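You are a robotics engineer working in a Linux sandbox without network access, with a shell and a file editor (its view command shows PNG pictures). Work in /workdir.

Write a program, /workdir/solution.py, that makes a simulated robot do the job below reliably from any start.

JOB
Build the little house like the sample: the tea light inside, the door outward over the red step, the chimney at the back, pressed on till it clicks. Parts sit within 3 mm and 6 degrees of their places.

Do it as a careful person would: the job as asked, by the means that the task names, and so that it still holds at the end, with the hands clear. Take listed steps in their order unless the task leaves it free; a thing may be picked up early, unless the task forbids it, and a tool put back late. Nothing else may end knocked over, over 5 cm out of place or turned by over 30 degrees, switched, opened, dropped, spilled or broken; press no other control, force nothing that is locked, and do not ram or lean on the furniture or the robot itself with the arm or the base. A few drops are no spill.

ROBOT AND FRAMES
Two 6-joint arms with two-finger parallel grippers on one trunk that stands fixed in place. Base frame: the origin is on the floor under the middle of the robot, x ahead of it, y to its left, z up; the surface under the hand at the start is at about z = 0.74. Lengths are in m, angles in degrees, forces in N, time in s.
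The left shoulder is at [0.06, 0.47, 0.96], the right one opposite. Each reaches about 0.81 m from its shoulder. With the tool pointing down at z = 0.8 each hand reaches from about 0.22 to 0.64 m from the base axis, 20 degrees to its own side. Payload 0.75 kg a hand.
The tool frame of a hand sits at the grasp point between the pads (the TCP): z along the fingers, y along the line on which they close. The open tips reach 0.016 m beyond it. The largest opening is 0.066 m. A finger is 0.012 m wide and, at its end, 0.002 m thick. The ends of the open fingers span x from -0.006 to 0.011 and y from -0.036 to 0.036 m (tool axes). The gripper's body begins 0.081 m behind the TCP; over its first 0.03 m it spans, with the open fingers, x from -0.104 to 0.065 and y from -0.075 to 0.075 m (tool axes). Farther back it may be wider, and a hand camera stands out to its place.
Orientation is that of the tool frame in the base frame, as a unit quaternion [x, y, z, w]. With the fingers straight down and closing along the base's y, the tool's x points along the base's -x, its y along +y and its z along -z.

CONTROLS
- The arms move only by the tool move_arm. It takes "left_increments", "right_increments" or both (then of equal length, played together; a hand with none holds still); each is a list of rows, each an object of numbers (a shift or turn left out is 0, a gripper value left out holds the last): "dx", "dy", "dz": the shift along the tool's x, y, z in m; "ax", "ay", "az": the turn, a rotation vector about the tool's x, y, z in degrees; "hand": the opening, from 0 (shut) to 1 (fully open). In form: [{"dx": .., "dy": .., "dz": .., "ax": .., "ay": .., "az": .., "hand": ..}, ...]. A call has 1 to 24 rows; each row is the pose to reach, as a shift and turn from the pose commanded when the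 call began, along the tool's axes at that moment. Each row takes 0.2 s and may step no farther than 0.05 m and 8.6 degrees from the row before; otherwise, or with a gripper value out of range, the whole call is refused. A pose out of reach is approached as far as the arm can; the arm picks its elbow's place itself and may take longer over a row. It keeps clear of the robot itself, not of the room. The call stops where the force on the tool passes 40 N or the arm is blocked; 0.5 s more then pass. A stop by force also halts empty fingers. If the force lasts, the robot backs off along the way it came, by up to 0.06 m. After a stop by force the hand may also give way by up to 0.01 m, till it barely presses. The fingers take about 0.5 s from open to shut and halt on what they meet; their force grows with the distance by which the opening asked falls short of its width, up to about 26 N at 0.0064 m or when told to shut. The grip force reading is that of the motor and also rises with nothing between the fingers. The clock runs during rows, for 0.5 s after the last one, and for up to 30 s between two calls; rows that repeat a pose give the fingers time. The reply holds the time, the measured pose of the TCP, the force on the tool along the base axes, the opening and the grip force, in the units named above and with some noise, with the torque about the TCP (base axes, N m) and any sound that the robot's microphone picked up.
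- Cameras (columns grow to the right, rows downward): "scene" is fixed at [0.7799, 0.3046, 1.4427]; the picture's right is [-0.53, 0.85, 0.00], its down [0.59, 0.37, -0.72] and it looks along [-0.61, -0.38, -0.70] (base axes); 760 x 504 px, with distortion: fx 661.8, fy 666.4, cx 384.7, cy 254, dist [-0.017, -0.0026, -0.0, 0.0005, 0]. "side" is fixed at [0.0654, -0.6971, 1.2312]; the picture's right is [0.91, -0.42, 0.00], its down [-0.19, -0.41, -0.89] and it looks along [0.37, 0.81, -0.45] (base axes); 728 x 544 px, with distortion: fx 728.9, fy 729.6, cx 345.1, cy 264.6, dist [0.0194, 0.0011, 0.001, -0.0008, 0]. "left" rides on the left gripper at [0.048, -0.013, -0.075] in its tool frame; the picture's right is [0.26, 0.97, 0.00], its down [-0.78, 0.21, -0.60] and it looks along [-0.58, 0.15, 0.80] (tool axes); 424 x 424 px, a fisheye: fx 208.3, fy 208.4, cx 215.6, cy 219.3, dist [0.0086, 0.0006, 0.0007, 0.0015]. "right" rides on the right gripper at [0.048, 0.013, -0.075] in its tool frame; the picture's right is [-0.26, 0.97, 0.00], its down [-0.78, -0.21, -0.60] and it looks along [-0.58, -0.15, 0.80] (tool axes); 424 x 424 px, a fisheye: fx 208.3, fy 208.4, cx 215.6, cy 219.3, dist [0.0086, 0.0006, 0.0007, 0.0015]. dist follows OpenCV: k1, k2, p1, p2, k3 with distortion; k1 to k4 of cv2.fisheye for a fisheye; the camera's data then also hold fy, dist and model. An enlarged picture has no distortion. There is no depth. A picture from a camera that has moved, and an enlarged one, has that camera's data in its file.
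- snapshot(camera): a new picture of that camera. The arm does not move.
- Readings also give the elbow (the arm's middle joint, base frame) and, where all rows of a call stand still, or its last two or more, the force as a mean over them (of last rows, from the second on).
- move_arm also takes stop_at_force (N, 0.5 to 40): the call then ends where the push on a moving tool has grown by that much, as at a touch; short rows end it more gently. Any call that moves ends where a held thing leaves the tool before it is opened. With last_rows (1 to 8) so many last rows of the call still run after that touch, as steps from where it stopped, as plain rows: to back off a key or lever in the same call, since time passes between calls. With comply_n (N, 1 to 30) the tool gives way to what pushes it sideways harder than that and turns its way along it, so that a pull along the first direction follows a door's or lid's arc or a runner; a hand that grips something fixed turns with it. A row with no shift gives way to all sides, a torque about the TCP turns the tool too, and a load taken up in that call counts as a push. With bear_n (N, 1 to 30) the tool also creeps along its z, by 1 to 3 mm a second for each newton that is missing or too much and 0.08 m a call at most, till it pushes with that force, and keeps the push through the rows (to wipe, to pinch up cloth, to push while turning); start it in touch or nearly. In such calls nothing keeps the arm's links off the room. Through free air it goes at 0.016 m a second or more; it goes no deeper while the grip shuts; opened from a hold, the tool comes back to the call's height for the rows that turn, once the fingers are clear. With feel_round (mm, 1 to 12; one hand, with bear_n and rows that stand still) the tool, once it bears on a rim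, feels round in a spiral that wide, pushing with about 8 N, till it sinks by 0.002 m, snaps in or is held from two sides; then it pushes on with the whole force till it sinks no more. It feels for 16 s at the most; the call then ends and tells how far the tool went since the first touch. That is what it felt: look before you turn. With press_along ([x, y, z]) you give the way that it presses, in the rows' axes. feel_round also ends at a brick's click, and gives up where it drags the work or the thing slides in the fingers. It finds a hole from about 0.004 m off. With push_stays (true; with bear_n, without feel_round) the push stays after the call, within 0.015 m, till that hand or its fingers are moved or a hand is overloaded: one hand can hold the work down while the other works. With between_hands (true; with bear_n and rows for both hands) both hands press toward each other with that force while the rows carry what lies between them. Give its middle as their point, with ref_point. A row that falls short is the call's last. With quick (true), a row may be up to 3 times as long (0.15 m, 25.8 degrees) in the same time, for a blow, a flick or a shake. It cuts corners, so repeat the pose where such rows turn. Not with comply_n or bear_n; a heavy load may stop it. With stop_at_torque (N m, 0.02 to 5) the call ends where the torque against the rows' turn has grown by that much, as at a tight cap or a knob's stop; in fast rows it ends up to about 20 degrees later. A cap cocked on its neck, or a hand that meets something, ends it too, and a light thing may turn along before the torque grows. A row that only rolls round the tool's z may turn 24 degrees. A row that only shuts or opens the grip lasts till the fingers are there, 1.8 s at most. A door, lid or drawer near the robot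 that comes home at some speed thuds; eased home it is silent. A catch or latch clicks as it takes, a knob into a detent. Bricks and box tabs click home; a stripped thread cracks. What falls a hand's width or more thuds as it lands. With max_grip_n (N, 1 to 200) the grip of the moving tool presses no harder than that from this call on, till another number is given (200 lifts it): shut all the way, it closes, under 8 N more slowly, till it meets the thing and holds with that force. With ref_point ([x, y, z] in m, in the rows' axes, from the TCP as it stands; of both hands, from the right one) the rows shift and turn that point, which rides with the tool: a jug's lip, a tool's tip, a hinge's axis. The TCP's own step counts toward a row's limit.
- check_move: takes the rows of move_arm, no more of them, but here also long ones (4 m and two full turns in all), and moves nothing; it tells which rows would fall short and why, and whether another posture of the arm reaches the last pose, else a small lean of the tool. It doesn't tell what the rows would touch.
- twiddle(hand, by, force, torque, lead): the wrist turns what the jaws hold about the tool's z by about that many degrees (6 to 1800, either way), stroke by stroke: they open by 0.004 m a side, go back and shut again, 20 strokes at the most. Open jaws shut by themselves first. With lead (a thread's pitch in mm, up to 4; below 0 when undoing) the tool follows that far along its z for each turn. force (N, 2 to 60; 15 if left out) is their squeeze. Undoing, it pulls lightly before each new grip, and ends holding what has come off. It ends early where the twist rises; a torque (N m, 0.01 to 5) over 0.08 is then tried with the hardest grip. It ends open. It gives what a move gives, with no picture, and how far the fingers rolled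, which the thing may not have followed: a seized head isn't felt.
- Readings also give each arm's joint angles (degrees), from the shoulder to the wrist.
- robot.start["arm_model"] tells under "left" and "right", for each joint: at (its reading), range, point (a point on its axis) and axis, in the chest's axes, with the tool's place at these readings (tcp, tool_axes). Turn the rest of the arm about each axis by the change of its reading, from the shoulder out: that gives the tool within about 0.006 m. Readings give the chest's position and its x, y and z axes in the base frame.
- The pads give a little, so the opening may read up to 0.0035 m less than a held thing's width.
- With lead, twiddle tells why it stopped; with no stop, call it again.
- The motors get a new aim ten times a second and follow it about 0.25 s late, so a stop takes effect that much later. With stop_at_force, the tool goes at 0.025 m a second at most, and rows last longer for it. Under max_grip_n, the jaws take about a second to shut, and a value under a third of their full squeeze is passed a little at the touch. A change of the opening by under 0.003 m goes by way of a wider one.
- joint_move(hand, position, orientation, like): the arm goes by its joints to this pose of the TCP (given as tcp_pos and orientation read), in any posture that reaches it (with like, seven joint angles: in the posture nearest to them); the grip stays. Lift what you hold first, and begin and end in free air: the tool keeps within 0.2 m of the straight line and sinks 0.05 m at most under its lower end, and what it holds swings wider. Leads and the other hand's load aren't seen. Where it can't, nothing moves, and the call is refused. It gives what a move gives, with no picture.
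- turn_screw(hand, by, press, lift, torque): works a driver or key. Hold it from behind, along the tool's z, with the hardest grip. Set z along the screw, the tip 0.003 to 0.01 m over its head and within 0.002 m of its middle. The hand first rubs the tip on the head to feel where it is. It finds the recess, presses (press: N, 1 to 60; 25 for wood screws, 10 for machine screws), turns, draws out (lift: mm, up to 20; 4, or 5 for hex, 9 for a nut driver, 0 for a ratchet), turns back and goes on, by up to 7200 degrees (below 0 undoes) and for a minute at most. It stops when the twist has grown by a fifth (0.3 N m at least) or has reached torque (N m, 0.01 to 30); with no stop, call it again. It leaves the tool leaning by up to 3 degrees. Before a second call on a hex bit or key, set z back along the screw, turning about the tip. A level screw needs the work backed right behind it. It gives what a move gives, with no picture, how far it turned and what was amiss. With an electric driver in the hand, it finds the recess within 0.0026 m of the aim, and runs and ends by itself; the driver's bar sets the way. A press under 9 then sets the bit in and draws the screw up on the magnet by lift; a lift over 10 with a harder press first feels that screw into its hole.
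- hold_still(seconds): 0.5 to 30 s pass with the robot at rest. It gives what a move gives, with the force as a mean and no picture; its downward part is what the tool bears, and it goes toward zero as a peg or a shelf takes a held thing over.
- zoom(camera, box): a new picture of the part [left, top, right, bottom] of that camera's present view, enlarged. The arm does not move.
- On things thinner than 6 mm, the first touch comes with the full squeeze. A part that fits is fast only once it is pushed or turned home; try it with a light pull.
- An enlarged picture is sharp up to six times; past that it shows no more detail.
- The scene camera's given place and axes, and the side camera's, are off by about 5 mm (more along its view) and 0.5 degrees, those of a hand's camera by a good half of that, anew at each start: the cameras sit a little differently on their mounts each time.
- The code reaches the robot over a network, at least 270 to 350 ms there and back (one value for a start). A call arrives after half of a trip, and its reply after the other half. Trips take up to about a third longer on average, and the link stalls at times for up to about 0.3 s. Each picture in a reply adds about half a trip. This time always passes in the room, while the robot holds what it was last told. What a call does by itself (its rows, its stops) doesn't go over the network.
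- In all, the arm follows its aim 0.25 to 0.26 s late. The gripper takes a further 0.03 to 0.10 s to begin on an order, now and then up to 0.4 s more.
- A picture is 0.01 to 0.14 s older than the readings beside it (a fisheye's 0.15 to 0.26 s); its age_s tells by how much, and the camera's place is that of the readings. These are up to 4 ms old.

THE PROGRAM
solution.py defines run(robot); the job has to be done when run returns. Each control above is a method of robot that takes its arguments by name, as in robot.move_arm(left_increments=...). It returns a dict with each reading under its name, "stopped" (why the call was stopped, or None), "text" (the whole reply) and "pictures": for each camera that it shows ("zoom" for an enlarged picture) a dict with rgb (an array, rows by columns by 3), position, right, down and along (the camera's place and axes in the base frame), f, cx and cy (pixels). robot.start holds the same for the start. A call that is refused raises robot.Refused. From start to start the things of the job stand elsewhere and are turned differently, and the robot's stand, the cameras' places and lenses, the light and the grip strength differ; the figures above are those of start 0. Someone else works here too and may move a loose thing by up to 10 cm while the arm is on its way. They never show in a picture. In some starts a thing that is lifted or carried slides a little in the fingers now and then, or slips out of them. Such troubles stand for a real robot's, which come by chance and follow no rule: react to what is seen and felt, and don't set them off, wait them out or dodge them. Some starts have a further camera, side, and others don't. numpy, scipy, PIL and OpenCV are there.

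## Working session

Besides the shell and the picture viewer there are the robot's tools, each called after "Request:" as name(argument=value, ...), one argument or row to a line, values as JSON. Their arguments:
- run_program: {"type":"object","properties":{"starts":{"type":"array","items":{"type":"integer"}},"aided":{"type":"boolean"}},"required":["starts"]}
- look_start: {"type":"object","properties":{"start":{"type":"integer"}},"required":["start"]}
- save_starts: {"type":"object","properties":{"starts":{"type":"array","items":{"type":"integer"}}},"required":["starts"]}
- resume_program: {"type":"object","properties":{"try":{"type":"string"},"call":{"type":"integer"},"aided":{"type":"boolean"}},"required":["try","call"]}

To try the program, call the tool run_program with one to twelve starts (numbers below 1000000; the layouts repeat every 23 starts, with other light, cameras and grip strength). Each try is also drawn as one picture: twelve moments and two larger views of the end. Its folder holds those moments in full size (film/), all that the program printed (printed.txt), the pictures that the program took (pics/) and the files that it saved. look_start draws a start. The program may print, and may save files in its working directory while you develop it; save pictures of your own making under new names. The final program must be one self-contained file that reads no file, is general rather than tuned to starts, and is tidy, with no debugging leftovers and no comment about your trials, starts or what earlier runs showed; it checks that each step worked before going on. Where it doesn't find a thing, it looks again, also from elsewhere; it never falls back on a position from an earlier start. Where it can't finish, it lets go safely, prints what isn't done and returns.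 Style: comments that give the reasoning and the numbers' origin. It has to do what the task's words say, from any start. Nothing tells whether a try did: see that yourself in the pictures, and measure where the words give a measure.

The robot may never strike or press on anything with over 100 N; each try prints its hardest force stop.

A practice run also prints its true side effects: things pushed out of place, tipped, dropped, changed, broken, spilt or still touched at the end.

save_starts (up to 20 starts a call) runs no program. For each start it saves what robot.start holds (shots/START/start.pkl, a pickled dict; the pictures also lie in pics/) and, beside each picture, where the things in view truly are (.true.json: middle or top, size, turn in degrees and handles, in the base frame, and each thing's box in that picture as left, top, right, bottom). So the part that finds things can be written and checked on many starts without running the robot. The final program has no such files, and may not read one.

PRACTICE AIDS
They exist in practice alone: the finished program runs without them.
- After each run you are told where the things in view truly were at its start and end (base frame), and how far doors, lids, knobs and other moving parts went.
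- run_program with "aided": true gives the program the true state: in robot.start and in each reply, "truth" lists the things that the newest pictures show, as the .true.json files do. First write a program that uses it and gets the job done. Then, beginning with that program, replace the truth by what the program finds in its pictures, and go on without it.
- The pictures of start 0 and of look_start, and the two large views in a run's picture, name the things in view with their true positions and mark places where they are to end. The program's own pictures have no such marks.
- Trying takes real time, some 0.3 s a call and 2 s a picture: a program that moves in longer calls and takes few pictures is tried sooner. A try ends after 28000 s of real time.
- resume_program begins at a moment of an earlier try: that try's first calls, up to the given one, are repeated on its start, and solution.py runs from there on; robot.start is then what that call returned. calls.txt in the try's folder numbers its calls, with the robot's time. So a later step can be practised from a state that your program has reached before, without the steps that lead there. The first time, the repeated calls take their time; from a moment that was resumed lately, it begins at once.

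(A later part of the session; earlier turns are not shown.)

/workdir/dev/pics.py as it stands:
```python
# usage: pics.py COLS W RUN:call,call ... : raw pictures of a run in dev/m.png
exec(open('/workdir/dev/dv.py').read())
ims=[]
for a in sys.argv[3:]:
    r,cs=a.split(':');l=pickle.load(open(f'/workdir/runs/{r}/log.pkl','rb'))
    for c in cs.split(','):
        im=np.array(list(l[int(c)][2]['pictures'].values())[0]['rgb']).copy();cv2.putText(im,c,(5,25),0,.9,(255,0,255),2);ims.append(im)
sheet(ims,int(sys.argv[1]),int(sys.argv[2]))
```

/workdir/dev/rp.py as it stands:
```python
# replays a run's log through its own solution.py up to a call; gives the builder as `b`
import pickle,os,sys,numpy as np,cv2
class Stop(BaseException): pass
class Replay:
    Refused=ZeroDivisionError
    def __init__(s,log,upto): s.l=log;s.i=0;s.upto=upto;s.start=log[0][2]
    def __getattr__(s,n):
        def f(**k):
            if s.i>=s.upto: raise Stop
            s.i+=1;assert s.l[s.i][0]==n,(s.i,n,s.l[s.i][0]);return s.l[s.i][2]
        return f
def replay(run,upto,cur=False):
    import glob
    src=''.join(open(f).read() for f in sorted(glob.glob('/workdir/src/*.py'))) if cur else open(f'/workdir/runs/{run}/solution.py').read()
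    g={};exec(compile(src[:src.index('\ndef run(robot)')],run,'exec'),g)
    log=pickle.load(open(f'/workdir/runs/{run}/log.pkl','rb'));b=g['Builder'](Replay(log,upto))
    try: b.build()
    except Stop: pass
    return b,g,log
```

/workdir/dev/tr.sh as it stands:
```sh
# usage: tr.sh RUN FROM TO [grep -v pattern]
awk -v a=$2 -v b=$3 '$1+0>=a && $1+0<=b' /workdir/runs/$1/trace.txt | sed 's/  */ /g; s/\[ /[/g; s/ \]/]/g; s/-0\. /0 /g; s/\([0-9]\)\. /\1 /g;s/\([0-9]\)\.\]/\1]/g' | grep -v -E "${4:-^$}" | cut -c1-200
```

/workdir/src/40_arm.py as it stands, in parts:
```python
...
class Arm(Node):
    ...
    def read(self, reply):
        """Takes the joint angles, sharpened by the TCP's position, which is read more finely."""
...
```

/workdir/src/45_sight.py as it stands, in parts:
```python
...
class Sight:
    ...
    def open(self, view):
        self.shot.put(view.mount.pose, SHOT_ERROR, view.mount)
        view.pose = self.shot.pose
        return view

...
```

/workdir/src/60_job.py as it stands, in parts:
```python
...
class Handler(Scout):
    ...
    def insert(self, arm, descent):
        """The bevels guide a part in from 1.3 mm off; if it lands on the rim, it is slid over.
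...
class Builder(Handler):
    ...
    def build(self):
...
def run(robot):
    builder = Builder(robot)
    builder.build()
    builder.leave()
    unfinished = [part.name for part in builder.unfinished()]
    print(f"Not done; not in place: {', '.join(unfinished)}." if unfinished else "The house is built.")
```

Request:
run_program(
  starts=[94,103,104,105,106,107,108,109,110],
  aided=true,
)

```text
start 94: the program ran to its end; ended at 1200 s after 542 calls; force stops 0; side effects: none; picture: runs/027_start94/film.png
truly, at the start (base frame, m): house base middle [0.573, -0.121, 0.754], turned 37.0 degrees; battery tea light middle [0.391, -0.101, 0.758], turned 87.0 degrees; door gable middle [0.493, 0.085, 0.801], turned -18.0 degrees; window gable middle [0.517, 0.158, 0.801], turned -18.0 degrees; side wall middle [0.505, 0.122, 0.782], turned -18.0 degrees; side wall middle [0.481, 0.049, 0.782], turned -18.0 degrees; house roof middle [0.423, -0.2, 0.777], turned -96.0 degrees; chimney middle [0.415, -0.051, 0.752], turned 65.0 degrees; parts holder middle [0.499, 0.103, 0.748], turned -108.0 degrees; sample card middle [0.399, -0.365, 0.752], turned -90.0 degrees; finished house middle [0.523, -0.408, 0.823], turned -74.0 degrees; blue rag middle [0.689, 0.166, 0.743], its own corners [[0.607, 0.236, 0.743], [0.619, 0.089, 0.743], [0.765, 0.097, 0.746], [0.754, 0.244, 0.743]], 100% lying open
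truly, at the end (base frame, m): house base middle [0.422, -0.029, 0.754], turned -15.0 degrees; battery tea light middle [0.422, -0.03, 0.776], turned 44.0 degrees; door gable middle [0.414, -0.06, 0.811], turned -15.0 degrees; window gable middle [0.43, 0.002, 0.811], turned -14.0 degrees; side wall middle [0.389, -0.02, 0.792], turned -105.0 degrees; side wall middle [0.456, -0.038, 0.792], turned -105.0 degrees; house roof middle [0.422, -0.029, 0.855], turned -14.0 degrees; chimney middle [0.429, -0.002, 0.894], turned 46.0 degrees; sample card middle [0.399, -0.365, 0.752], turned -90.0 degrees; finished house middle [0.523, -0.408, 0.823], turned -74.0 degrees; staff middle [0.525, -0.587, 0.817], turned -90.0 degrees; hat bobble middle [0.38, -0.6, 0.749], turned -90.0 degrees; toy drum middle [0.44, -0.6, 0.752], turned -90.0 degrees; nutcracker body middle [0.415, -0.7, 0.778], turned -100.0 degrees; nutcracker arm middle [0.525, -0.635, 0.78], turned -90.0 degrees; parts holder middle [0.525, -0.635, 0.754], turned -90.0 degrees
inject chimney
@127 Trouble: the chimney is not where it was.
@157 Trouble: the chimney was dropped.
The house is built.

start 103: the program ran to its end; ended at 961 s after 432 calls; force stops 0; side effects: none; picture: runs/027_start103/film.png
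truly, at the start (base frame, m): house base middle [0.469, -0.159, 0.754], turned -44.0 degrees; battery tea light middle [0.234, 0.042, 0.758], turned 146.0 degrees; door gable middle [0.368, 0.065, 0.801], turned -27.0 degrees; window gable middle [0.402, 0.133, 0.801], turned -27.0 degrees; side wall middle [0.385, 0.099, 0.782], turned -27.0 degrees; side wall middle [0.351, 0.031, 0.782], turned -27.0 degrees; house roof middle [0.294, -0.248, 0.777], turned -101.0 degrees; chimney middle [0.306, -0.049, 0.752], turned -107.0 degrees; finished house middle [0.462, -0.377, 0.823], turned -76.0 degrees; parts holder middle [0.377, 0.082, 0.748], turned -117.0 degrees; sample card middle [0.299, -0.365, 0.752], turned -90.0 degrees; staff middle [0.425, -0.587, 0.817], turned -90.0 degrees; decoupage glue lid middle [0.583, -0.602, 0.832], turned -110.0 degrees; nutcracker arm middle [0.425, -0.635, 0.78], turned -90.0 degrees; decoupage glue jar middle [0.583, -0.602, 0.788], turned -110.0 degrees; toy drum middle [0.34, -0.6, 0.752], turned -90.0 degrees
truly, at the end (base frame, m): house base middle [0.397, -0.09, 0.754], turned -25.0 degrees; battery tea light middle [0.398, -0.09, 0.776], turned 32.0 degrees; door gable middle [0.384, -0.119, 0.811], turned -25.0 degrees; window gable middle [0.41, -0.061, 0.811], turned -25.0 degrees; side wall middle [0.366, -0.075, 0.792], turned -115.0 degrees; side wall middle [0.429, -0.105, 0.792], turned 65.0 degrees; house roof middle [0.397, -0.09, 0.856], turned -25.0 degrees; chimney middle [0.409, -0.065, 0.894], turned 18.0 degrees; sample card middle [0.299, -0.365, 0.752], turned -90.0 degrees; finished house middle [0.462, -0.377, 0.823], turned -76.0 degrees; staff middle [0.425, -0.587, 0.817], turned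 -90.0 degrees; hat bobble middle [0.28, -0.6, 0.749], turned -90.0 degrees; toy drum middle [0.34, -0.6, 0.752], turned -90.0 degrees; nutcracker arm middle [0.425, -0.635, 0.78], turned -90.0 degrees
inject
tilted window gable
@350 Trouble: the roof does not go in.
The house is built.

start 104: the program ran to its end; ended at 977 s after 455 calls; force stops 0; side effects: none; picture: runs/027_start104/film.png
truly, at the start (base frame, m): house base middle [0.425, -0.023, 0.754], turned -33.0 degrees; battery tea light middle [0.306, -0.056, 0.758], turned -178.0 degrees; door gable middle [0.465, 0.143, 0.801], turned 13.0 degrees; window gable middle [0.449, 0.217, 0.801], turned 13.0 degrees; side wall middle [0.457, 0.18, 0.782], turned 13.0 degrees; side wall middle [0.473, 0.106, 0.782], turned 13.0 degrees; house roof middle [0.385, -0.172, 0.777], turned -85.0 degrees; chimney middle [0.298, -0.147, 0.752], turned -42.0 degrees; sample card middle [0.349, -0.315, 0.752], turned -90.0 degrees; finished house middle [0.464, -0.33, 0.823], turned -116.0 degrees; parts holder middle [0.461, 0.162, 0.748], turned -77.0 degrees
truly, at the end (base frame, m): house base middle [0.404, -0.028, 0.754], turned -14.0 degrees; battery tea light middle [0.404, -0.028, 0.776], turned -163.0 degrees; door gable middle [0.396, -0.06, 0.811], turned -14.0 degrees; window gable middle [0.412, 0.002, 0.811], turned -14.0 degrees; side wall middle [0.37, -0.02, 0.792], turned -104.0 degrees; side wall middle [0.438, -0.037, 0.792], turned -104.0 degrees; house roof middle [0.404, -0.029, 0.856], turned -14.0 degrees; chimney middle [0.411, -0.002, 0.894], turned -145.0 degrees; staff middle [0.475, -0.537, 0.817], turned -90.0 degrees; sample card middle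 [0.349, -0.315, 0.752], turned -90.0 degrees; hat bobble middle [0.33, -0.55, 0.749], turned -90.0 degrees; finished house middle [0.464, -0.33, 0.823], turned -116.0 degrees; toy drum middle [0.39, -0.55, 0.752], turned -90.0 degrees; nutcracker arm middle [0.475, -0.585, 0.78], turned -90.0 degrees; nutcracker body middle [0.365, -0.65, 0.778], turned -100.0 degrees; parts holder middle [0.475, -0.585, 0.754], turned -90.0 degrees
inject
tilted door gable
The house is built.

start 105: the program ran to its end; ended at 2083 s after 905 calls; force stops 0; side effects: none; picture: runs/027_start105/film.png
truly, at the start (base frame, m): house base middle [0.513, -0.042, 0.754], turned -63.0 degrees; battery tea light middle [0.368, -0.09, 0.758], turned -60.0 degrees; door gable middle [0.417, 0.126, 0.801], turned -27.0 degrees; window gable middle [0.451, 0.194, 0.801], turned -27.0 degrees; side wall middle [0.434, 0.16, 0.782], turned -27.0 degrees; side wall middle [0.4, 0.092, 0.782], turned -27.0 degrees; house roof middle [0.374, -0.195, 0.777], turned 90.0 degrees; chimney middle [0.367, 0.004, 0.752], turned -101.0 degrees; parts holder middle [0.426, 0.143, 0.748], turned -117.0 degrees; sample card middle [0.349, -0.315, 0.752], turned -90.0 degrees; finished house middle [0.516, -0.255, 0.823], turned -114.0 degrees; blue rag middle [0.639, 0.216, 0.743], its own corners [[0.557, 0.286, 0.743], [0.569, 0.139, 0.743], [0.715, 0.147, 0.746], [0.704, 0.294, 0.743]], 100% lying open
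truly, at the end (base frame, m): house base middle [0.428, -0.078, 0.754], turned -114.0 degrees; battery tea light middle [0.429, -0.078, 0.776], turned -116.0 degrees; door gable middle [0.399, -0.066, 0.811], turned -114.0 degrees; window gable middle [0.457, -0.092, 0.811], turned -114.0 degrees; side wall middle [0.414, -0.11, 0.792], turned -24.0 degrees; side wall middle [0.443, -0.046, 0.792], turned -24.0 degrees; house roof middle [0.428, -0.079, 0.855], turned -114.0 degrees; chimney middle [0.454, -0.09, 0.894], turned -67.0 degrees; staff middle [0.475, -0.537, 0.817], turned -90.0 degrees; sample card middle [0.349, -0.315, 0.752], turned -90.0 degrees; hat bobble middle [0.33, -0.55, 0.749], turned -90.0 degrees; toy drum middle [0.39, -0.55, 0.752], turned -90.0 degrees; nutcracker arm middle [0.475, -0.585, 0.78], turned -90.0 degrees; nutcracker body middle [0.365, -0.65, 0.778], turned -100.0 degrees; parts holder middle [0.475, -0.585, 0.754], turned -90.0 degrees; finished house middle [0.516, -0.255, 0.823], turned -114.0 degrees
inject
tilted side wall
The house is built.

start 106: the program ran to its end; ended at 850 s after 384 calls; force stops 0; side effects: none; picture: runs/027_start106/film.png
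truly, at the start (base frame, m): house base middle [0.455, 0.017, 0.754], turned 156.0 degrees; battery tea light middle [0.273, 0.04, 0.758], turned 54.0 degrees; door gable middle [0.366, 0.176, 0.801], turned 21.0 degrees; window gable middle [0.34, 0.247, 0.801], turned 21.0 degrees; side wall middle [0.353, 0.212, 0.782], turned 21.0 degrees; side wall middle [0.38, 0.141, 0.782], turned 21.0 degrees; house roof middle [0.295, -0.112, 0.777], turned 102.0 degrees; chimney middle [0.407, -0.1, 0.752], turned -13.0 degrees; parts holder middle [0.36, 0.194, 0.748], turned -69.0 degrees; blue rag middle [0.589, 0.266, 0.743], its own corners [[0.507, 0.336, 0.743], [0.519, 0.189, 0.743], [0.665, 0.197, 0.746], [0.654, 0.344, 0.743]], 100% lying open; sample card middle [0.299, -0.265, 0.752], turned -90.0 degrees; finished house middle [0.468, -0.261, 0.823], turned -55.0 degrees; pine shelf block middle [0.762, 0.275, 0.749], turned -94.0 degrees
truly, at the end (base frame, m): house base middle [0.395, 0.024, 0.754], turned 158.0 degrees; battery tea light middle [0.395, 0.024, 0.776], turned 151.0 degrees; door gable middle [0.407, 0.054, 0.811], turned 157.0 degrees; window gable middle [0.383, -0.006, 0.811], turned -23.0 degrees; side wall middle [0.427, 0.01, 0.792], turned -112.0 degrees; side wall middle [0.362, 0.037, 0.792], turned -112.0 degrees; house roof middle [0.395, 0.024, 0.856], turned 158.0 degrees; chimney middle [0.384, -0.002, 0.894], turned -6.0 degrees; staff middle [0.425, -0.487, 0.817], turned -90.0 degrees; hat bobble middle [0.28, -0.5, 0.749], turned -90.0 degrees; toy drum middle [0.34, -0.5, 0.752], turned -90.0 degrees; nutcracker arm middle [0.425, -0.535, 0.78], turned -90.0 degrees; nutcracker body middle [0.315, -0.6, 0.778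], turned -100.0 degrees; sample card middle [0.299, -0.265, 0.752], turned -90.0 degrees; parts holder middle [0.425, -0.535, 0.754], turned -90.0 degrees; finished house middle [0.468, -0.261, 0.823], turned -55.0 degrees
inject
tilted door gable
The house is built.

start 107: the program ran to its end; ended at 1146 s after 486 calls; force stops 0; side effects: none; picture: runs/027_start107/film.png
truly, at the start (base frame, m): house base middle [0.415, -0.064, 0.754], turned -68.0 degrees; battery tea light middle [0.27, 0.006, 0.758], turned 110.0 degrees; door gable middle [0.382, 0.098, 0.801], turned 2.0 degrees; window gable middle [0.379, 0.173, 0.801], turned 2.0 degrees; side wall middle [0.38, 0.136, 0.782], turned 2.0 degrees; side wall middle [0.383, 0.06, 0.782], turned 2.0 degrees; house roof middle [0.295, -0.236, 0.777], turned -84.0 degrees; chimney middle [0.266, -0.132, 0.752], turned -33.0 degrees; finished house middle [0.452, -0.276, 0.823], turned -93.0 degrees; parts holder middle [0.381, 0.117, 0.748], turned -88.0 degrees; sample card middle [0.299, -0.365, 0.752], turned -90.0 degrees; blue rag middle [0.589, 0.166, 0.743], its own corners [[0.507, 0.236, 0.743], [0.519, 0.089, 0.743], [0.665, 0.097, 0.746], [0.654, 0.244, 0.743]], 100% lying open; staff middle [0.425, -0.587, 0.817], turned -90.0 degrees
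truly, at the end (base frame, m): house base middle [0.389, -0.061, 0.754], turned -68.0 degrees; battery tea light middle [0.39, -0.06, 0.776], turned -21.0 degrees; door gable middle [0.36, -0.073, 0.811], turned -68.0 degrees; window gable middle [0.419, -0.049, 0.811], turned -68.0 degrees; side wall middle [0.376, -0.028, 0.792], turned 22.0 degrees; side wall middle [0.402, -0.093, 0.792], turned 22.0 degrees; house roof middle [0.39, -0.06, 0.855], turned -68.0 degrees; chimney middle [0.416, -0.05, 0.894], turned -162.0 degrees; staff middle [0.425, -0.587, 0.817], turned -90.0 degrees; sample card middle [0.299, -0.365, 0.752], turned -90.0 degrees; finished house middle [0.452, -0.276, 0.823], turned -93.0 degrees; toy drum middle [0.34, -0.6, 0.752], turned -90.0 degrees; hat bobble middle [0.28, -0.6, 0.749], turned -90.0 degrees; nutcracker arm middle [0.425, -0.635, 0.78], turned -90.0 degrees; parts holder middle [0.425, -0.635, 0.754], turned -90.0 degrees; nutcracker body middle [0.315, -0.7, 0.778], turned -100.0 degrees
no side
inject
tilted door gable
The house is built.

start 108: the program ran to its end; ended at 938 s after 397 calls; force stops 0; side effects: none; picture: runs/027_start108/film.png
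truly, at the start (base frame, m): house base middle [0.431, -0.015, 0.754], turned -89.0 degrees; battery tea light middle [0.285, 0.006, 0.758], turned 157.0 degrees; door gable middle [0.291, 0.138, 0.801], turned 4.0 degrees; window gable middle [0.285, 0.214, 0.801], turned 4.0 degrees; side wall middle [0.288, 0.176, 0.782], turned 4.0 degrees; side wall middle [0.293, 0.1, 0.782], turned 4.0 degrees; house roof middle [0.397, -0.171, 0.777], turned -176.0 degrees; chimney middle [0.338, -0.03, 0.752], turned -110.0 degrees; parts holder middle [0.289, 0.157, 0.748], turned -86.0 degrees; sample card middle [0.299, -0.315, 0.752], turned -90.0 degrees; finished house middle [0.474, -0.339, 0.823], turned -83.0 degrees; blue rag middle [0.589, 0.216, 0.743], its own corners [[0.507, 0.286, 0.743], [0.519, 0.139, 0.743], [0.665, 0.147, 0.746], [0.654, 0.294, 0.743]], 100% lying open
truly, at the end (base frame, m): house base middle [0.431, -0.015, 0.754], turned -89.0 degrees; battery tea light middle [0.431, -0.015, 0.776], turned 50.0 degrees; door gable middle [0.398, -0.016, 0.811], turned -89.0 degrees; window gable middle [0.463, -0.014, 0.811], turned -89.0 degrees; side wall middle [0.43, 0.02, 0.792], turned 2.0 degrees; side wall middle [0.432, -0.05, 0.792], turned 2.0 degrees; house roof middle [0.43, -0.015, 0.856], turned -89.0 degrees; chimney middle [0.458, -0.014, 0.894], turned -136.0 degrees; staff middle [0.425, -0.537, 0.817], turned -90.0 degrees; sample card middle [0.299, -0.315, 0.752], turned -90.0 degrees; hat bobble middle [0.28, -0.55, 0.749], turned -90.0 degrees; toy drum middle [0.34, -0.55, 0.752], turned -90.0 degrees; finished house middle [0.474, -0.339, 0.823], turned -83.0 degrees; nutcracker arm middle [0.425, -0.585, 0.78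], turned -90.0 degrees; nutcracker body middle [0.315, -0.65, 0.778], turned -100.0 degrees; parts holder middle [0.425, -0.585, 0.754], turned -90.0 degrees
no side
inject
@50 Trouble: the tea light is not where it was.
tilted door gable
@309 Trouble: the roof slipped out of the fingers.
The house is built.

start 109: the program ran to its end; ended at 874 s after 397 calls; force stops 0; side effects: none; picture: runs/027_start109/film.png
truly, at the start (base frame, m): house base middle [0.572, -0.137, 0.754], turned 38.0 degrees; battery tea light middle [0.41, -0.052, 0.758], turned 66.0 degrees; door gable middle [0.471, 0.088, 0.801], turned 8.0 degrees; window gable middle [0.461, 0.164, 0.801], turned 8.0 degrees; side wall middle [0.466, 0.126, 0.782], turned 8.0 degrees; side wall middle [0.476, 0.051, 0.782], turned 8.0 degrees; house roof middle [0.421, -0.227, 0.777], turned -85.0 degrees; chimney middle [0.434, -0.124, 0.752], turned -57.0 degrees; parts holder middle [0.469, 0.107, 0.748], turned -82.0 degrees; sample card middle [0.399, -0.365, 0.752], turned -90.0 degrees; finished house middle [0.559, -0.333, 0.823], turned -107.0 degrees; blue rag middle [0.689, 0.166, 0.743], its own corners [[0.607, 0.236, 0.743], [0.619, 0.089, 0.743], [0.765, 0.097, 0.746], [0.754, 0.244, 0.743]], 100% lying open
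truly, at the end (base frame, m): house base middle [0.451, -0.057, 0.754], turned -14.0 degrees; battery tea light middle [0.452, -0.057, 0.776], turned -6.0 degrees; door gable middle [0.444, -0.088, 0.811], turned -14.0 degrees; window gable middle [0.459, -0.026, 0.811], turned -14.0 degrees; side wall middle [0.417, -0.049, 0.792], turned -104.0 degrees; side wall middle [0.485, -0.066, 0.792], turned 76.0 degrees; house roof middle [0.452, -0.056, 0.855], turned -14.0 degrees; chimney middle [0.458, -0.029, 0.894], turned -100.0 degrees; sample card middle [0.399, -0.365, 0.752], turned -90.0 degrees; staff middle [0.525, -0.587, 0.817], turned -90.0 degrees; hat bobble middle [0.38, -0.6, 0.749], turned -90.0 degrees; toy drum middle [0.44, -0.6, 0.752], turned -90.0 degrees; finished house middle [0.559, -0.333, 0.823], turned -107.0 degrees; nutcracker body middle [0.415, -0.7, 0.778], turned -100.0 degrees; nutcracker arm middle [0.525, -0.635, 0.78], turned -90.0 degrees; parts holder middle [0.525, -0.635, 0.754], turned -90.0 degrees
no side
inject
tilted side wall
The house is built.

start 110: the program ran to its end; ended at 948 s after 459 calls; force stops 0; side effects: none; picture: runs/027_start110/film.png
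truly, at the start (base frame, m): house base middle [0.446, -0.163, 0.754], turned -63.0 degrees; battery tea light middle [0.284, -0.217, 0.758], turned -35.0 degrees; door gable middle [0.382, -0.008, 0.801], turned -3.0 degrees; window gable middle [0.386, 0.068, 0.801], turned -3.0 degrees; side wall middle [0.384, 0.03, 0.782], turned -3.0 degrees; side wall middle [0.38, -0.045, 0.782], turned -3.0 degrees; house roof middle [0.313, -0.32, 0.777], turned -81.0 degrees; chimney middle [0.417, -0.275, 0.752], turned -89.0 degrees; finished house middle [0.463, -0.439, 0.823], turned -115.0 degrees; parts holder middle [0.383, 0.011, 0.748], turned -93.0 degrees; sample card middle [0.299, -0.465, 0.752], turned -90.0 degrees; blue rag middle [0.589, 0.066, 0.743], its own corners [[0.507, 0.136, 0.743], [0.519, -0.011, 0.743], [0.665, -0.003, 0.746], [0.654, 0.144, 0.743]], 100% lying open; staff middle [0.425, -0.687, 0.817], turned -90.0 degrees; decoupage glue lid middle [0.583, -0.702, 0.832], turned -110.0 degrees; decoupage glue jar middle [0.583, -0.702, 0.788], turned -110.0 degrees; toy drum middle [0.34, -0.7, 0.752], turned -90.0 degrees
truly, at the end (base frame, m): house base middle [0.446, -0.163, 0.754], turned -63.0 degrees; battery tea light middle [0.447, -0.162, 0.776], turned -162.0 degrees; door gable middle [0.417, -0.177, 0.811], turned -64.0 degrees; window gable middle [0.475, -0.148, 0.811], turned 117.0 degrees; side wall middle [0.43, -0.131, 0.792], turned 27.0 degrees; side wall middle [0.461, -0.194, 0.792], turned 27.0 degrees; house roof middle [0.446, -0.163, 0.856], turned -64.0 degrees; chimney middle [0.471, -0.15, 0.894], turned -93.0 degrees; sample card middle [0.299, -0.465, 0.752], turned -90.0 degrees; finished house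 middle [0.463, -0.439, 0.823], turned -115.0 degrees; staff middle [0.425, -0.687, 0.817], turned -90.0 degrees
no side
inject
tilted window gable
@322 Trouble: the roof is not where it was.
The house is built.
```

```bash
cd /workdir; sh dev/tr.sh 027_start105 280 905 'glide|see |try |TAKE|DELIVER|PUT|RELEASE|ADVANCE|INSPECT' | cut -c1-170 | tail -50
```

```text
 291 637 SLIDE_BASE [420.9 -71.3 -113.1]
 311 698 => [426.74 -76.83 -113.85]
 326 728 PICK left side wall G(lean 30 hd -180 tip [13 0 49] w6)
 377 856 => side wall [2.2 2.5 1 -0.6 0.1 -0.3]
 383 868 FIND side wall
 384 873 HUNT side wall
 386 873 HUNT_AT side wall [420 230 750] 
 397 892 likely [437 193 760] tilt 87 8s [387, 388, 391, 394, 397]
 397 892 HUNT_AT side wall [427.3 192.9 751.8] 
 408 920 likely [436 202 764] tilt 61 8s [398, 399, 402, 405, 408]
 408 920 HUNT_AT side wall [409.6 -110.2 792.5] 
 421 959 likely [424 -100 783] tilt 60 9s [409, 410, 414, 417, 421]
 421 959 => side wall [422.3 -100.3 783.9] tilt 61 yaw -13 TRUE [424 -101 784] tilt 61 yaw -14.0
 421 959 => side wall [422.3 -100.3 783.9] tilt 61 yaw -13 TRUE [424 -101 784] tilt 61 yaw -14.0
 421 959 PICK right side wall G(lean 50 hd -90 tip [0 4 30] w57)
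 458 1058 => side wall [0.5 0 0.1 0 0 0]
 464 1071 PICK left side wall G(lean 25 hd -180 tip [7 0 47] w6)
 503 1161 => side wall [-0.5 -0.1 0.1 -0.1 0 0]
 511 1175 PICK left door gable G(lean 30 hd 0 tip [0 0 74] w6)
 552 1271 => door gable [-0.1 0.1 0 -0.1 0.1 -0.2]
 558 1284 PICK left window gable G(lean 50 hd 0 tip [-23 0 53] w6)
 581 1346 PICK right window gable G(lean 45 hd -180 tip [0 0 74] w6)
 623 1448 => window gable [0.4 0.2 0 -0.3 0 -0.1]
 630 1462 MEASURE_HOUSE
 640 1483 => [-0.3 -0.6 0.3 -0.2 0.2 0.3] [-0.1 -0.1 0.1 0 0.1 -0.5] [0.1 -0.3 0.1 -0.1 -0.1 0.3] [-0.2 0.2 0 -0.3 0.1 -0] [0.3 0.1 0 -0.4 0 -0]
 663 1543 MEASURE_HOUSE
 672 1562 => [-0.3 -0.6 0.3 -0.2 0.2 0.3] [0.1 -0.2 0.3 6.8 0 -0.2] [0.1 -0.4 0.1 -0.1 -0.1 0.2] [-0.1 0.2 0 -0.3 0.1 -0.1] [0.3 0.1 0 -0.4 0 -0.1]
 672 1562 PICK right side wall G(lean 0 hd 0 tip [0 0 45] w6)
 713 1657 => side wall [0.2 0.3 0 0.1 0.1 -0.1]
 719 1667 PICK right door gable G(lean 15 hd -180 tip [0 0 74] w6)
 752 1740 => door gable [-0.6 0.5 -0.1 -0.2 0 0.1]
 758 1750 PICK right window gable G(lean 15 hd -180 tip [0 0 74] w6)
 794 1833 => window gable [0.3 0.1 -0.1 -0.3 0.1 -0.1]
 800 1844 MEASURE_HOUSE
 809 1864 => [-0.3 -0.6 0.3 -0.2 0.1 0.3] [-0.3 0 0 0 0.2 0] [0.2 -0.7 0.1 -0.2 -0.1 -0.2] [-0.6 0.3 0 -0.3 0.1 -0.1] [0.3 0 -0.1 -0.3 0.1 -0.1]
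 809 1864 PICK right roof G(lean 5 hd -90 tip [0 0 52] w13)
 847 1956 => roof [0.2 0.6 -0.2 0 0 -0.1]
 848 1956 PICK right chimney G(lean 20 hd 0 tip [0 0 11] w17)
 882 2034 PRESS right 
 883 2034 !! move_arm {'heard': 'snap'}
 893 2055 => chimney [0.5 -0.2 0.3 0.1 -0.7 0.1]
 894 2055 MEASURE_HOUSE
 904 2076 => [-0.3 -0.6 0.3 -0.2 0.1 0.3] [-0.2 0 0 0.1 0.2 0.2] [0 -0.8 0.1 -0.2 -0.1 -0.3] [0.1 0.3 0 -0.4 0.1 -0.2] [0.2 0.1 -0.1 -0.1 0.1 -0.1] [0.3 0.6 -0.2 0 0.1 0]
 904 2076 LEAVE
```

```bash
cd /workdir && sh dev/tr.sh 027_start105 0 312 'glide|see |try |DELIVER|RELEASE|ADVANCE' | cut -c1-150 | tail -50; sh dev/tr.sh 027_start105 326 383 'DELIVER|TAKE' | cut -c1-170
```

```text
 0 0 SURVEY
 7 21 FIND sample,base,holder,roof,tea light,chimney
 60 91 FIND_DOOR
 75 124 cal ('l', array([0.9 , 0.12, -0.08, -2.63, 0.61, -1.43])) ('r', array([0.46, -0.01, -0.24, -1.03, 0.44, 3.76]))
 76 124 INSPECT holder,side wall,side wall,door gable,window gable holder,window gable
 86 148 FIND window gable
 87 155 HUNT window gable
 89 155 HUNT_AT window gable [480 395 750] 
 100 175 likely [519 442 777] tilt 144 8s [90, 91, 94, 97, 100]
 100 175 HUNT_AT window gable [380.8 59.7 801] 
 112 212 likely [402 128 815] tilt 6 8s [101, 102, 105, 108, 112]
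 112 212 HUNT_AT window gable [660 395 750] 
 124 249 likely [693 430 758] tilt 90 8s [113, 114, 118, 121, 124]
 124 249 HUNT_AT window gable [474.3 59.7 801] 
 136 286 likely [443 110 803] tilt 101 9s [125, 126, 129, 132, 136]
 136 286 HUNT_AT window gable [427.5 140.7 801] 
 149 326 likely [452 197 797] tilt 4 10s [137, 138, 142, 145, 149]
 149 326 HUNT_AT window gable [449.4 196.7 801.4] 
 161 361 likely [451 195 797] tilt 5 9s [150, 151, 155, 158, 161]
 161 361 => window gable [449.2 196.1 801] tilt 0 yaw -27 TRUE [451 194 801] tilt 0 yaw -27.0
 161 361 => window gable [449.2 196.1 801] tilt 0 yaw -27 TRUE [451 194 801] tilt 0 yaw -27.0
 161 361 PICK right tea light G(lean 15 hd -150 tip [0 0 10] w37)
 161 361 TAKE right tea light G(lean 15 hd -150 tip [0 0 10] w37)
 178 416 PUT right P(base [510 -42 758])
 201 467 => tea light [-0.4 -0.4 0.3 -0.2 0.3 -0]
 202 467 INSPECT holder,side wall,side wall,door gable holder
 213 494 INSPECT roof roof
 221 507 FIND roof
 242 512 => roof [412.4 -166.2 777.6] tilt 0 yaw 94 TRUE [415 -167 777] tilt 0 yaw 94.0
 242 512 PICK right roof G(lean 5 hd -90 tip [0 0 52] w13)
 242 512 TAKE right roof G(lean 5 hd -90 tip [0 0 52] w13)
 258 567 PUT right P( [465 -435 740])
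 275 605 => roof [330.3 -218.1 -78.1 0.1 0 157]
 276 605 INSPECT holder,side wall,side wall,door gable holder
 287 630 INSPECT roof roof
 291 637 SLIDE_BASE [420.9 -71.3 -113.1]
 291 637 TAKE right base G(lean 15 hd 90 tip [0 0 22] w63)
 311 698 => [426.74 -76.83 -113.85]
 312 698 INSPECT holder,side wall,side wall,door gable holder
 326 728 see right roof 0.89/361 [0.7 -0.9 0.6 -0.1 -0.1 -0] 
 326 728 ADVANCE side wall
 326 728 PICK left side wall G(lean 30 hd -180 tip [13 0 49] w6)
 330 739 see left* sample+ 0.75/1019 [1.4 0.3 3 0.1 -0.4 -0] 
 331 739 see left holder+ 0.66/599 [0.3 -0.2 0.8 0 0 -0] 
 333 746 glide [-1.3 2.7 -2.1] push 0 w 13.3 z 82.4
 334 750 glide [-0.6 -0.6 -0.9] push 0 w 13.3 z 82.4
 335 750 see left holder+ 0.62/477 [-0.2 1.3 -0.2 0.3 0.1 0] 
 336 754 glide [-0.7 0.3 -0.9] push 0 w 13.3 z 75.5
 337 760 glide [-0.2 -0.7 -0.4] push 0 w 13.3 z 65.1
 339 767 glide [-0.8 -0.4 -1.3] push 0 w 5.1 z 36.2
 340 767 see left side wall 0.85/86 [-1.5 -0.7 1.1 -0.5 1 0.4] 
 341 767 see scene side wall 0.94/57 [0.1 0.4 0.2 0.1 -0.3 -0.1] 
 342 767 see side side wall 0.69/96 [-0.1 0 -0.6 0 0 0.1] 
 342 767 PUT left P(base [413 -109 766])
 345 780 see left* sample+ 0.90/926 [0.7 0.2 1.3 0.1 -0.1 -0.2] 
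 346 780 see left base+ 0.91/677 [1.6 0.1 1.5 0 -0.1 -0.2] | side wall 0.88/95 [0.2 -0.9 -0.1 -0.4 0.2 0.2] 
 347 780 see scene base+ 0.93/693 [-0.3 0.1 0 0 0 0.1] | side wall 0.97/150 [-0.5 0 -1.3 0.1 0 0.1] 
 348 780 see side base+ 0.94/667 [0.2 0 -0.1 0 0 -0.1] | side wall 0.69/146 [-0.1 -0.1 -0.3 -0.2 -0.2 -0.1] 
 350 789 glide [-2.2 1.9 -4.9] push 0 w 5.1 z 41.0
 351 793 glide [-0.2 0.7 -0.6] push 0 w 5.1 z 41.0
 352 793 see left base+ 0.92/675 [-0.9 -0.8 -0.3 -0.1 -0.1 0.2] | side wall 0.90/80 [-0.7 0.4 0.3 0.1 0.3 -0] 
 353 793 see scene base+ 0.88/710 [0.2 0.3 0.4 0 0 -0] | side wall 0.78/150 [0.8 0.3 1 0 -0.3 -0.2] 
 354 793 see side base+ 0.92/622 [1.2 0.6 -0.2 0 0 -0.1] | side wall 0.67/144 [-0.2 -0.1 -0.1 0 0 0.3] 
 356 802 glide [-1.7 1.5 -6] push 2 w 5.2 z 33.0
 358 809 glide [0.9 -1.9 6.3] push 2.5 w 5.2 z 26.0
 359 814 glide [-0.6 -2.3 4.8] push 4 w 5.2 z 26.0
 360 819 glide [-3 -1.2 1.6] push 6 w 5.2 z 26.0
 360 819 RELEASE left base
 362 826 glide [2.7 0.3 -1.1] push 0 w 14.3 z 91.5
 364 827 see left base+ 0.66/749 | side wall 0.01/88 | side wall 0.01/49 | side wall 0.11/138 | side wall 0.05/92 | side wall 0.06/151 MISS side wall
 365 827 see scene base+ 0.68/850 | side wall 0.01/159 | side wall 0.01/159 | side wall 0.02/159 | side wall 0.00/158 | side wall 0.02/160 MISS side wall
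 366 827 see side base+ 0.68/792 | side wall 0.03/160 | side wall 0.04/160 | side wall 0.02/162 | side wall 0.06/160 | side wall 0.05/159 MISS side wall
 366 827 INSPECT base,tea light,side wall side wall
 367 827 see scene base+ 0.68/848 | side wall 0.02/157 | side wall 0.02/157 | side wall 0.02/160 | side wall 0.01/155 | side wall 0.04/160 MISS side wall
 368 827 see side base+ 0.68/794 | side wall 0.04/159 | side wall 0.04/160 | side wall 0.02/161 | side wall 0.05/160 | side wall 0.05/160 MISS side wall
 371 843 see right* sample+ 0.79/773 | side wall 0.27/73 | side wall 0.15/80 | side wall 0.17/73 | side wall 0.06/73 | side wall 0.26/76 MISS tea light
 372 843 see right base+ 0.58/654 | side wall 0.09/151 | side wall 0.05/136 | side wall 0.07/157 | side wall 0.01/127 | side wall 0.09/156 MISS tea light,side wall
 376 856 see left* sample+ 0.67/1053 | side wall 0.00/82 | side wall 0.00/81 | side wall 0.00/76 | side wall 0.00/85 | side wall 0.01/75 MISS holder,side wall
 377 856 see left base+ 0.63/787 | side wall 0.00/154 | side wall 0.00/155 | side wall 0.00/149 | side wall 0.00/139 | side wall 0.01/149 MISS side wall
 377 856 => side wall [2.2 2.5 1 -0.6 0.1 -0.3]
 378 856 see scene* sample 0.82/141 | holder+ 0.70/231 | base+ 0.75/318 | window gable 0.75/119 | roof 0.00/0 | chimney 1.00/25 
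 378 856 INSPECT roof roof
 379 856 see scene roof 0.00/0 [0 0 0 0 0 -0] 
 382 868 see right* sample+ 0.98/287 [-0.9 -0.8 0.2 -0.1 0.1 0] 
 383 868 see right roof 0.91/361 [0.7 -0.5 0.8 -0.1 -0.1 -0.1] 
 383 868 FIND side wall
```

```bash
cd /workdir && sh dev/tr.sh 027_start105 0 86 'glide' | sed 's/| side wall[^|M]*//g; s/| window gable[^|M]*//g; s/| door gable[^|M]*//g' | cut -c1-150 | tail -70
```

```text
 0 0 SURVEY
 7 21 see scene* 
 7 21 FIND sample,base,holder,roof,tea light,chimney
 16 21 try scene sample 0.19 [416 138 740 0 0 -115] 
 16 21 try scene sample 0.18 [417 141 740 0 0 65] 
 17 21 try scene sample 0.04 [410 178 740 0 0 154] 
 17 21 try scene sample 0.16 [436 164 740 0 0 -27] 
 18 21 try scene sample 0.97 [519 -260 740 0 0 -114] 
 18 21 try scene sample 0.96 [519 -259 740 0 0 -114] 
 19 21 try scene base 0.94 [512 -40 740 0 0 -63] 
 19 21 try scene base 0.93 [512 -40 740 0 0 -63] 
 20 21 try scene holder 0.34 [420 181 740 0 0 -26] 
 20 21 try scene holder 0.34 [420 180 740 0 0 -26] 
 21 21 try scene holder 0.23 [412 117 740 0 0 -116] 
 21 21 try scene holder 0.57 [408 111 740 0 0 64] 
 22 21 try scene roof 0.06 [441 268 740 0 0 -123] 
 22 21 try scene roof 0.06 [441 268 740 0 0 -123] 
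 23 21 try scene roof 0.05 [420 286 740 0 0 80] 
 23 21 try scene roof 0.05 [420 286 740 0 0 80] 
 24 21 try scene roof 0.01 [621 40 740 0 0 -60] 
 24 21 try scene roof 0.01 [622 40 740 0 0 -59] 
 25 21 try scene tea light 0.00 [413 243 740 0 0 -0] 
 25 21 try scene tea light 0.00 [413 243 740 0 0 180] 
 26 21 try scene tea light 0.02 [486 206 740 0 0 1] 
 26 21 try scene tea light 0.06 [486 207 740 0 0 1] 
 27 21 try scene tea light 0.00 [509 112 740 0 0 -0] 
 27 21 try scene tea light 0.00 [509 113 740 0 0 180] 
 28 21 try scene chimney 0.01 [255 4 740 0 0 -0] 
 28 21 try scene chimney 0.01 [255 5 740 0 0 180] 
 29 21 try scene chimney 0.01 [255 117 740 0 0 0] 
 29 21 try scene chimney 0.02 [255 117 740 0 0 -180] 
 30 21 try scene chimney 0.00 [256 -535 740 0 0 0] 
 30 21 try scene chimney 0.01 [257 -535 740 0 0 -180] 
 39 21 try side roof 0.80 [376 -191 740 0 0 90] 
 39 21 try side roof 0.80 [376 -191 740 0 0 90] 
 40 21 try side tea light 0.89 [370 -88 740 0 0 1] 
 40 21 try side tea light 0.92 [370 -88 740 0 0 -179] 
 41 21 try side chimney 0.91 [370 6 740 0 0 1] 
 41 21 try side chimney 0.90 [370 6 740 0 0 2] 
 45 69 see left* sample+ 0.77/829 MISS window gable
 47 72 see left finger+ 0.75/96 [0.7 0.2 0.4 -0.1 0.1 0.1] 
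 49 74 see left finger+ 0.89/85 [0.2 0 -0.2 0 0 0] 
 50 74 see left* sample+ 0.75/497 MISS window gable
 51 74 see left holder+ 0.69/537 MISS window gable
 54 86 see right* sample+ 0.82/951 
 56 89 see right finger+ 1.00/97 [0.7 0.3 -5.4 0.1 -0.1 -0.1] 
 58 91 see right finger+ 0.98/94 [0.3 0.1 -0.6 0.1 0 -0] 
 59 91 see right* sample+ 0.82/893 
 60 91 see right base 0.98/714 [-0.1 -0.1 1.4 0.1 0.1 -0.1] 
 60 91 FIND_DOOR
 61 91 see scene holder+ 0.59/674 MISS window gable
 62 91 see side holder+ 0.50/565 
 66 108 see left* sample+ 0.75/754 
 67 108 see left holder+ 0.62/478 MISS window gable
 69 114 see left* sample+ 0.72/654 MISS window gable
 70 114 see left holder+ 0.67/633 MISS window gable
 71 114 see scene holder+ 0.30/127 [-0.5 -0.1 0.4 0 0 -0] MISS holder,side wall
 72 114 see side holder+ 0.51/566 
 74 124 see left* sample+ 0.78/687 
 75 124 see left holder+ 0.64/648 
 75 124 cal ('l', array([0.9 , 0.12, -0.08, -2.63, 0.61, -1.43])) ('r', array([0.46, -0.01, -0.24, -1.03, 0.44, 3.76]))
 76 124 see scene* sample 0.87/190 | holder+ 0.51/374 
 76 124 INSPECT holder,side wall,side wall,door gable,window gable holder,window gable
 77 124 see scene holder+ 0.56/713 MISS window gable
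 78 124 see side holder+ 0.48/668 
 80 135 see left* sample+ 0.70/911 MISS window gable
 81 135 see left holder+ 0.57/730 MISS window gable
 85 148 see right* sample+ 0.77/788 
 86 148 see right holder+ 0.42/495 [-0.1 0.4 1.4 0 -0.1 -0] MISS holder,side wall,side wall,door gable,window gable
 86 148 FIND window gable
```

```bash
cd /workdir && python3 dev/pics.py 2 700 027_start105:7,21; awk '/^def guesses/,0' src/30_vision.py; ls dev; ls shots | wc -l; grep -h "try .* holder" runs/02[2-7]*/trace.txt | awk '$6>0.4{print $6}' | sort | uniq -c | awk '{printf "%s×%s ", $2,$1}'; echo; for n in sample base roof chimney; do grep -h "try .* $n" runs/02[2-7]*/trace.txt | awk '$6>0.35{printf "%.2f\n", int($6*20)/20}' | sort | uniq -c | awk '{printf "%s×%s ", $2,$1}'; echo $n; done
```

```text
def guesses(view, shape, rests, centre, reach, known):
    """Slides a shape over the table round a centre, in each of its ways to rest there.

    Returns (score, pose) for the best place of each: how well the picture has the right material
    at points spread over the shape and just round it. What known bodies cover doesn't count.
    """
    random = np.random.default_rng(0)
    free = np.ones(view.material_maps(1.2).shape[1:], np.float32)
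    for body in known:
        for solid in body.shape.solids:
            corners = apply(inv(view.pose) @ body.pose, solid.corners)
            if corners[:, 2].min() > 10:
                cv2.fillConvexPoly(free, cv2.convexHull((view.pixels(corners) / 2).astype(np.int32)), 0.0)
    maps = np.pad(view.material_maps(1.2) * free, ((0, 0), (1, 1), (1, 1)))
    steps = np.arange(-reach, reach + 1, np.clip(shape.radius / 9, 3, 9))
    shifts, eye, results = grid(steps, steps, [0]), view.pose[:3, 3], []
    for rest in rests:
        pose = on_table(*centre) @ rest
        aims = random.choice(shape.points, (2, 800))
        aims = shape.middle + (aims[0] + (aims[1] - aims[0]) * random.random((800, 1)) - shape.middle) * 1.4
        rays = unit(apply(pose, aims) - eye)
        depth, material, _, _ = cast(eye, rays, [Placed(shape, pose)])
        points = eye + rays * np.where(material == TABLE, norm(apply(pose, aims) - eye, axis=1), depth)[:, None]
        scores, weights = [], []
        for kind in np.unique(material[material < UNKNOWN]):
            pixels = view.project(points[material == kind][:16] + shifts[:, None]) / 2 + 1.25
            x, y = (np.clip(pixels[..., k], 0, maps.shape[2 - k] - 1).astype(int) for k in (0, 1))
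            scores.append(np.log(maps[kind, y, x].mean(1) + 0.05))
            weights.append(np.sqrt(min((material == kind).sum(), 60)))
        score = np.exp(np.average(scores, axis=0, weights=weights))
        results.append((score.max(), shift(*shifts[score.argmax()]) @ pose))
    return results


a1.py
a2.py
a3.py
a4.py
a5.py
a6.py
a7.py
b1.py
b2.py
b3.py
b4.py
b5.py
b6.py
b7.py
c1.py
c2.py
c3.py
c4.py
c5.py
c6.py
c7.py
c8.py
cfg.py
dims.py
draw.py
dv.py
ed.py
gs.py
h1.py
inject.py
kin.pkl
lay.py
lib0.py
lib1.py
lint.py
m.png
m1.png
m1.py
map14.pkl
map46.pkl
map48.pkl
map61.pkl
map64.pkl
map66.pkl
mkreplay.py
mont.py
o1.txt
o2.txt
pics.py
rec.py
rect.py
rp.py
sag.npy
study.py
summ.py
summ.txt
summ2.py
t100.py
t94.py
th.py
tlean.py
tr.sh
trace.py
tw.py
x1.py
x2.py
x3.py
x4.py
40
0.57×1 0.62×1 0.77×1 0.78×1 0.84×2 0.89×8 0.90×1 0.91×2 0.92×11 0.93×10 0.94×16 0.95×22 0.96×14 0.97×15 0.98×14 0.99×12 
0.70×2 0.75×1 0.80×8 0.85×44 0.90×55 0.95×22 sample
0.75×1 0.80×7 0.85×42 0.90×52 0.95×27 1.00×3 base
0.60×4 0.65×5 0.70×34 0.75×35 0.80×39 0.85×17 0.90×13 0.95×6 roof
0.35×4 0.40×3 0.45×4 0.50×1 0.55×1 0.60×2 0.70×2 0.80×2 0.85×2 0.90×4 0.95×10 1.00×117 chimney
```

View /workdir/dev/m.png

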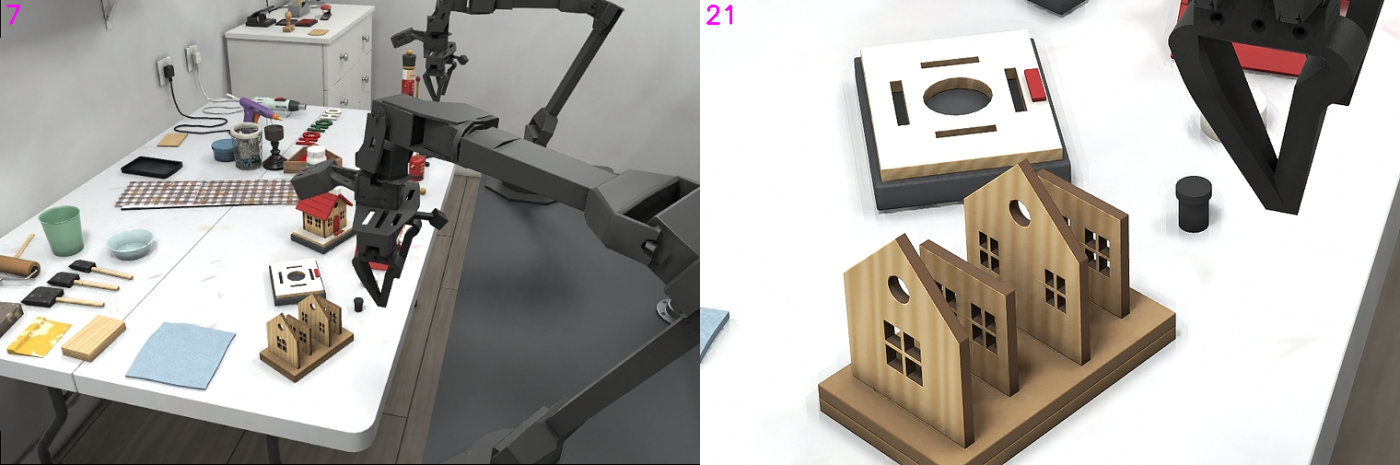

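```bash
cd /workdir && grep "try .* holder 0.\(6\|7\)" runs/02[2-7]*/trace.txt | cut -c1-150; cat > dev/t105.py <<'EOF'
import sys,glob;sys.path.insert(0,'/workdir/dev')
from rp import *
np.set_printoptions(precision=1,suppress=True,linewidth=200)
base=''.join(open(f).read() for f in sorted(glob.glob('/workdir/src/*.py')))
g={};exec(compile(base[:base.index('\ndef run(robot)')],'x','exec'),g)
log=pickle.load(open(f'/workdir/runs/027_start105/log.pkl','rb'));R=Replay(log,21)
gs=g['guesses'];A=[]
def guesses(view,shape,rests,centre,*a):
    r=gs(view,shape,rests,centre,*a)
    if shape is b.holder.shape: A.extend((round(s,2),*p[:2,3].round(),round(g['yaw_of'](p)),*centre) for s,p in r)
    return r
g['guesses']=guesses
b=g['Builder'](R)
try: b.build()
except Stop: pass
print(np.array(sorted(A)[::-1][:24])*(100,1,1,1,1,1)); print(b.holder.found,g['site_of'](b.holder))
EOF
python3 dev/t105.py
```

```text
runs/023_start66/trace.txt:  18   22      try scene holder 0.78 [478.  60. 740.  -0.  -0. -91.]  
runs/023_start66/trace.txt:  18   22      try scene holder 0.77 [480.  62. 740.  -0.  -0. -91.]  
runs/026_start98/trace.txt:  18   22      try scene holder 0.62 [359.  49. 740.   0.   0.  83.]  
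[[  93.  420.  200.  -20.  530.  220.]
 [  92.  438.  146. -160.  530.  220.]
 [  92.  420.  155.   80.  530.  220.]
 [  91.  416.  155. -100.  310.  220.]
 [  91.  416.  146.   80.  310.  220.]
 [  91.  407.  164.   60.  310.  220.]
 [  90.  420.  164. -100.  530.  220.]
 [  90.  420.  119.  -80.  530.  220.]
 [  89.  438.  155. -120.  530.  220.]
 [  89.  416.  200.  -40.  310.  220.]
 [  89.  416.  164. -120.  310.  220.]
 [  88.  429.  155.  -40.  530.  220.]
 [  88.  416.  137.  -80.  310.  220.]
 [  87.  420.  155.  100.  530.  220.]
 [  87.  416.  173.   40.  310.  220.]
 [  87.  416.  146. -140.  310.  220.]
 [  86.  416.  155.  100.  310.  220.]
 [  85.  429.  173.  160.  530.  220.]
 [  85.  389.  128.  120.  310.  220.]
 [  84.  438.  182.    0.  530.  220.]
 [  84.  429.  182.  140.  530.  220.]
 [  84.  420.  146.   60.  530.  220.]
 [  84.  416.  137.  180.  310.  220.]
 [  84.  407.  146.    0.  310.  220.]]
True [407.7 111.2  63.6]
```

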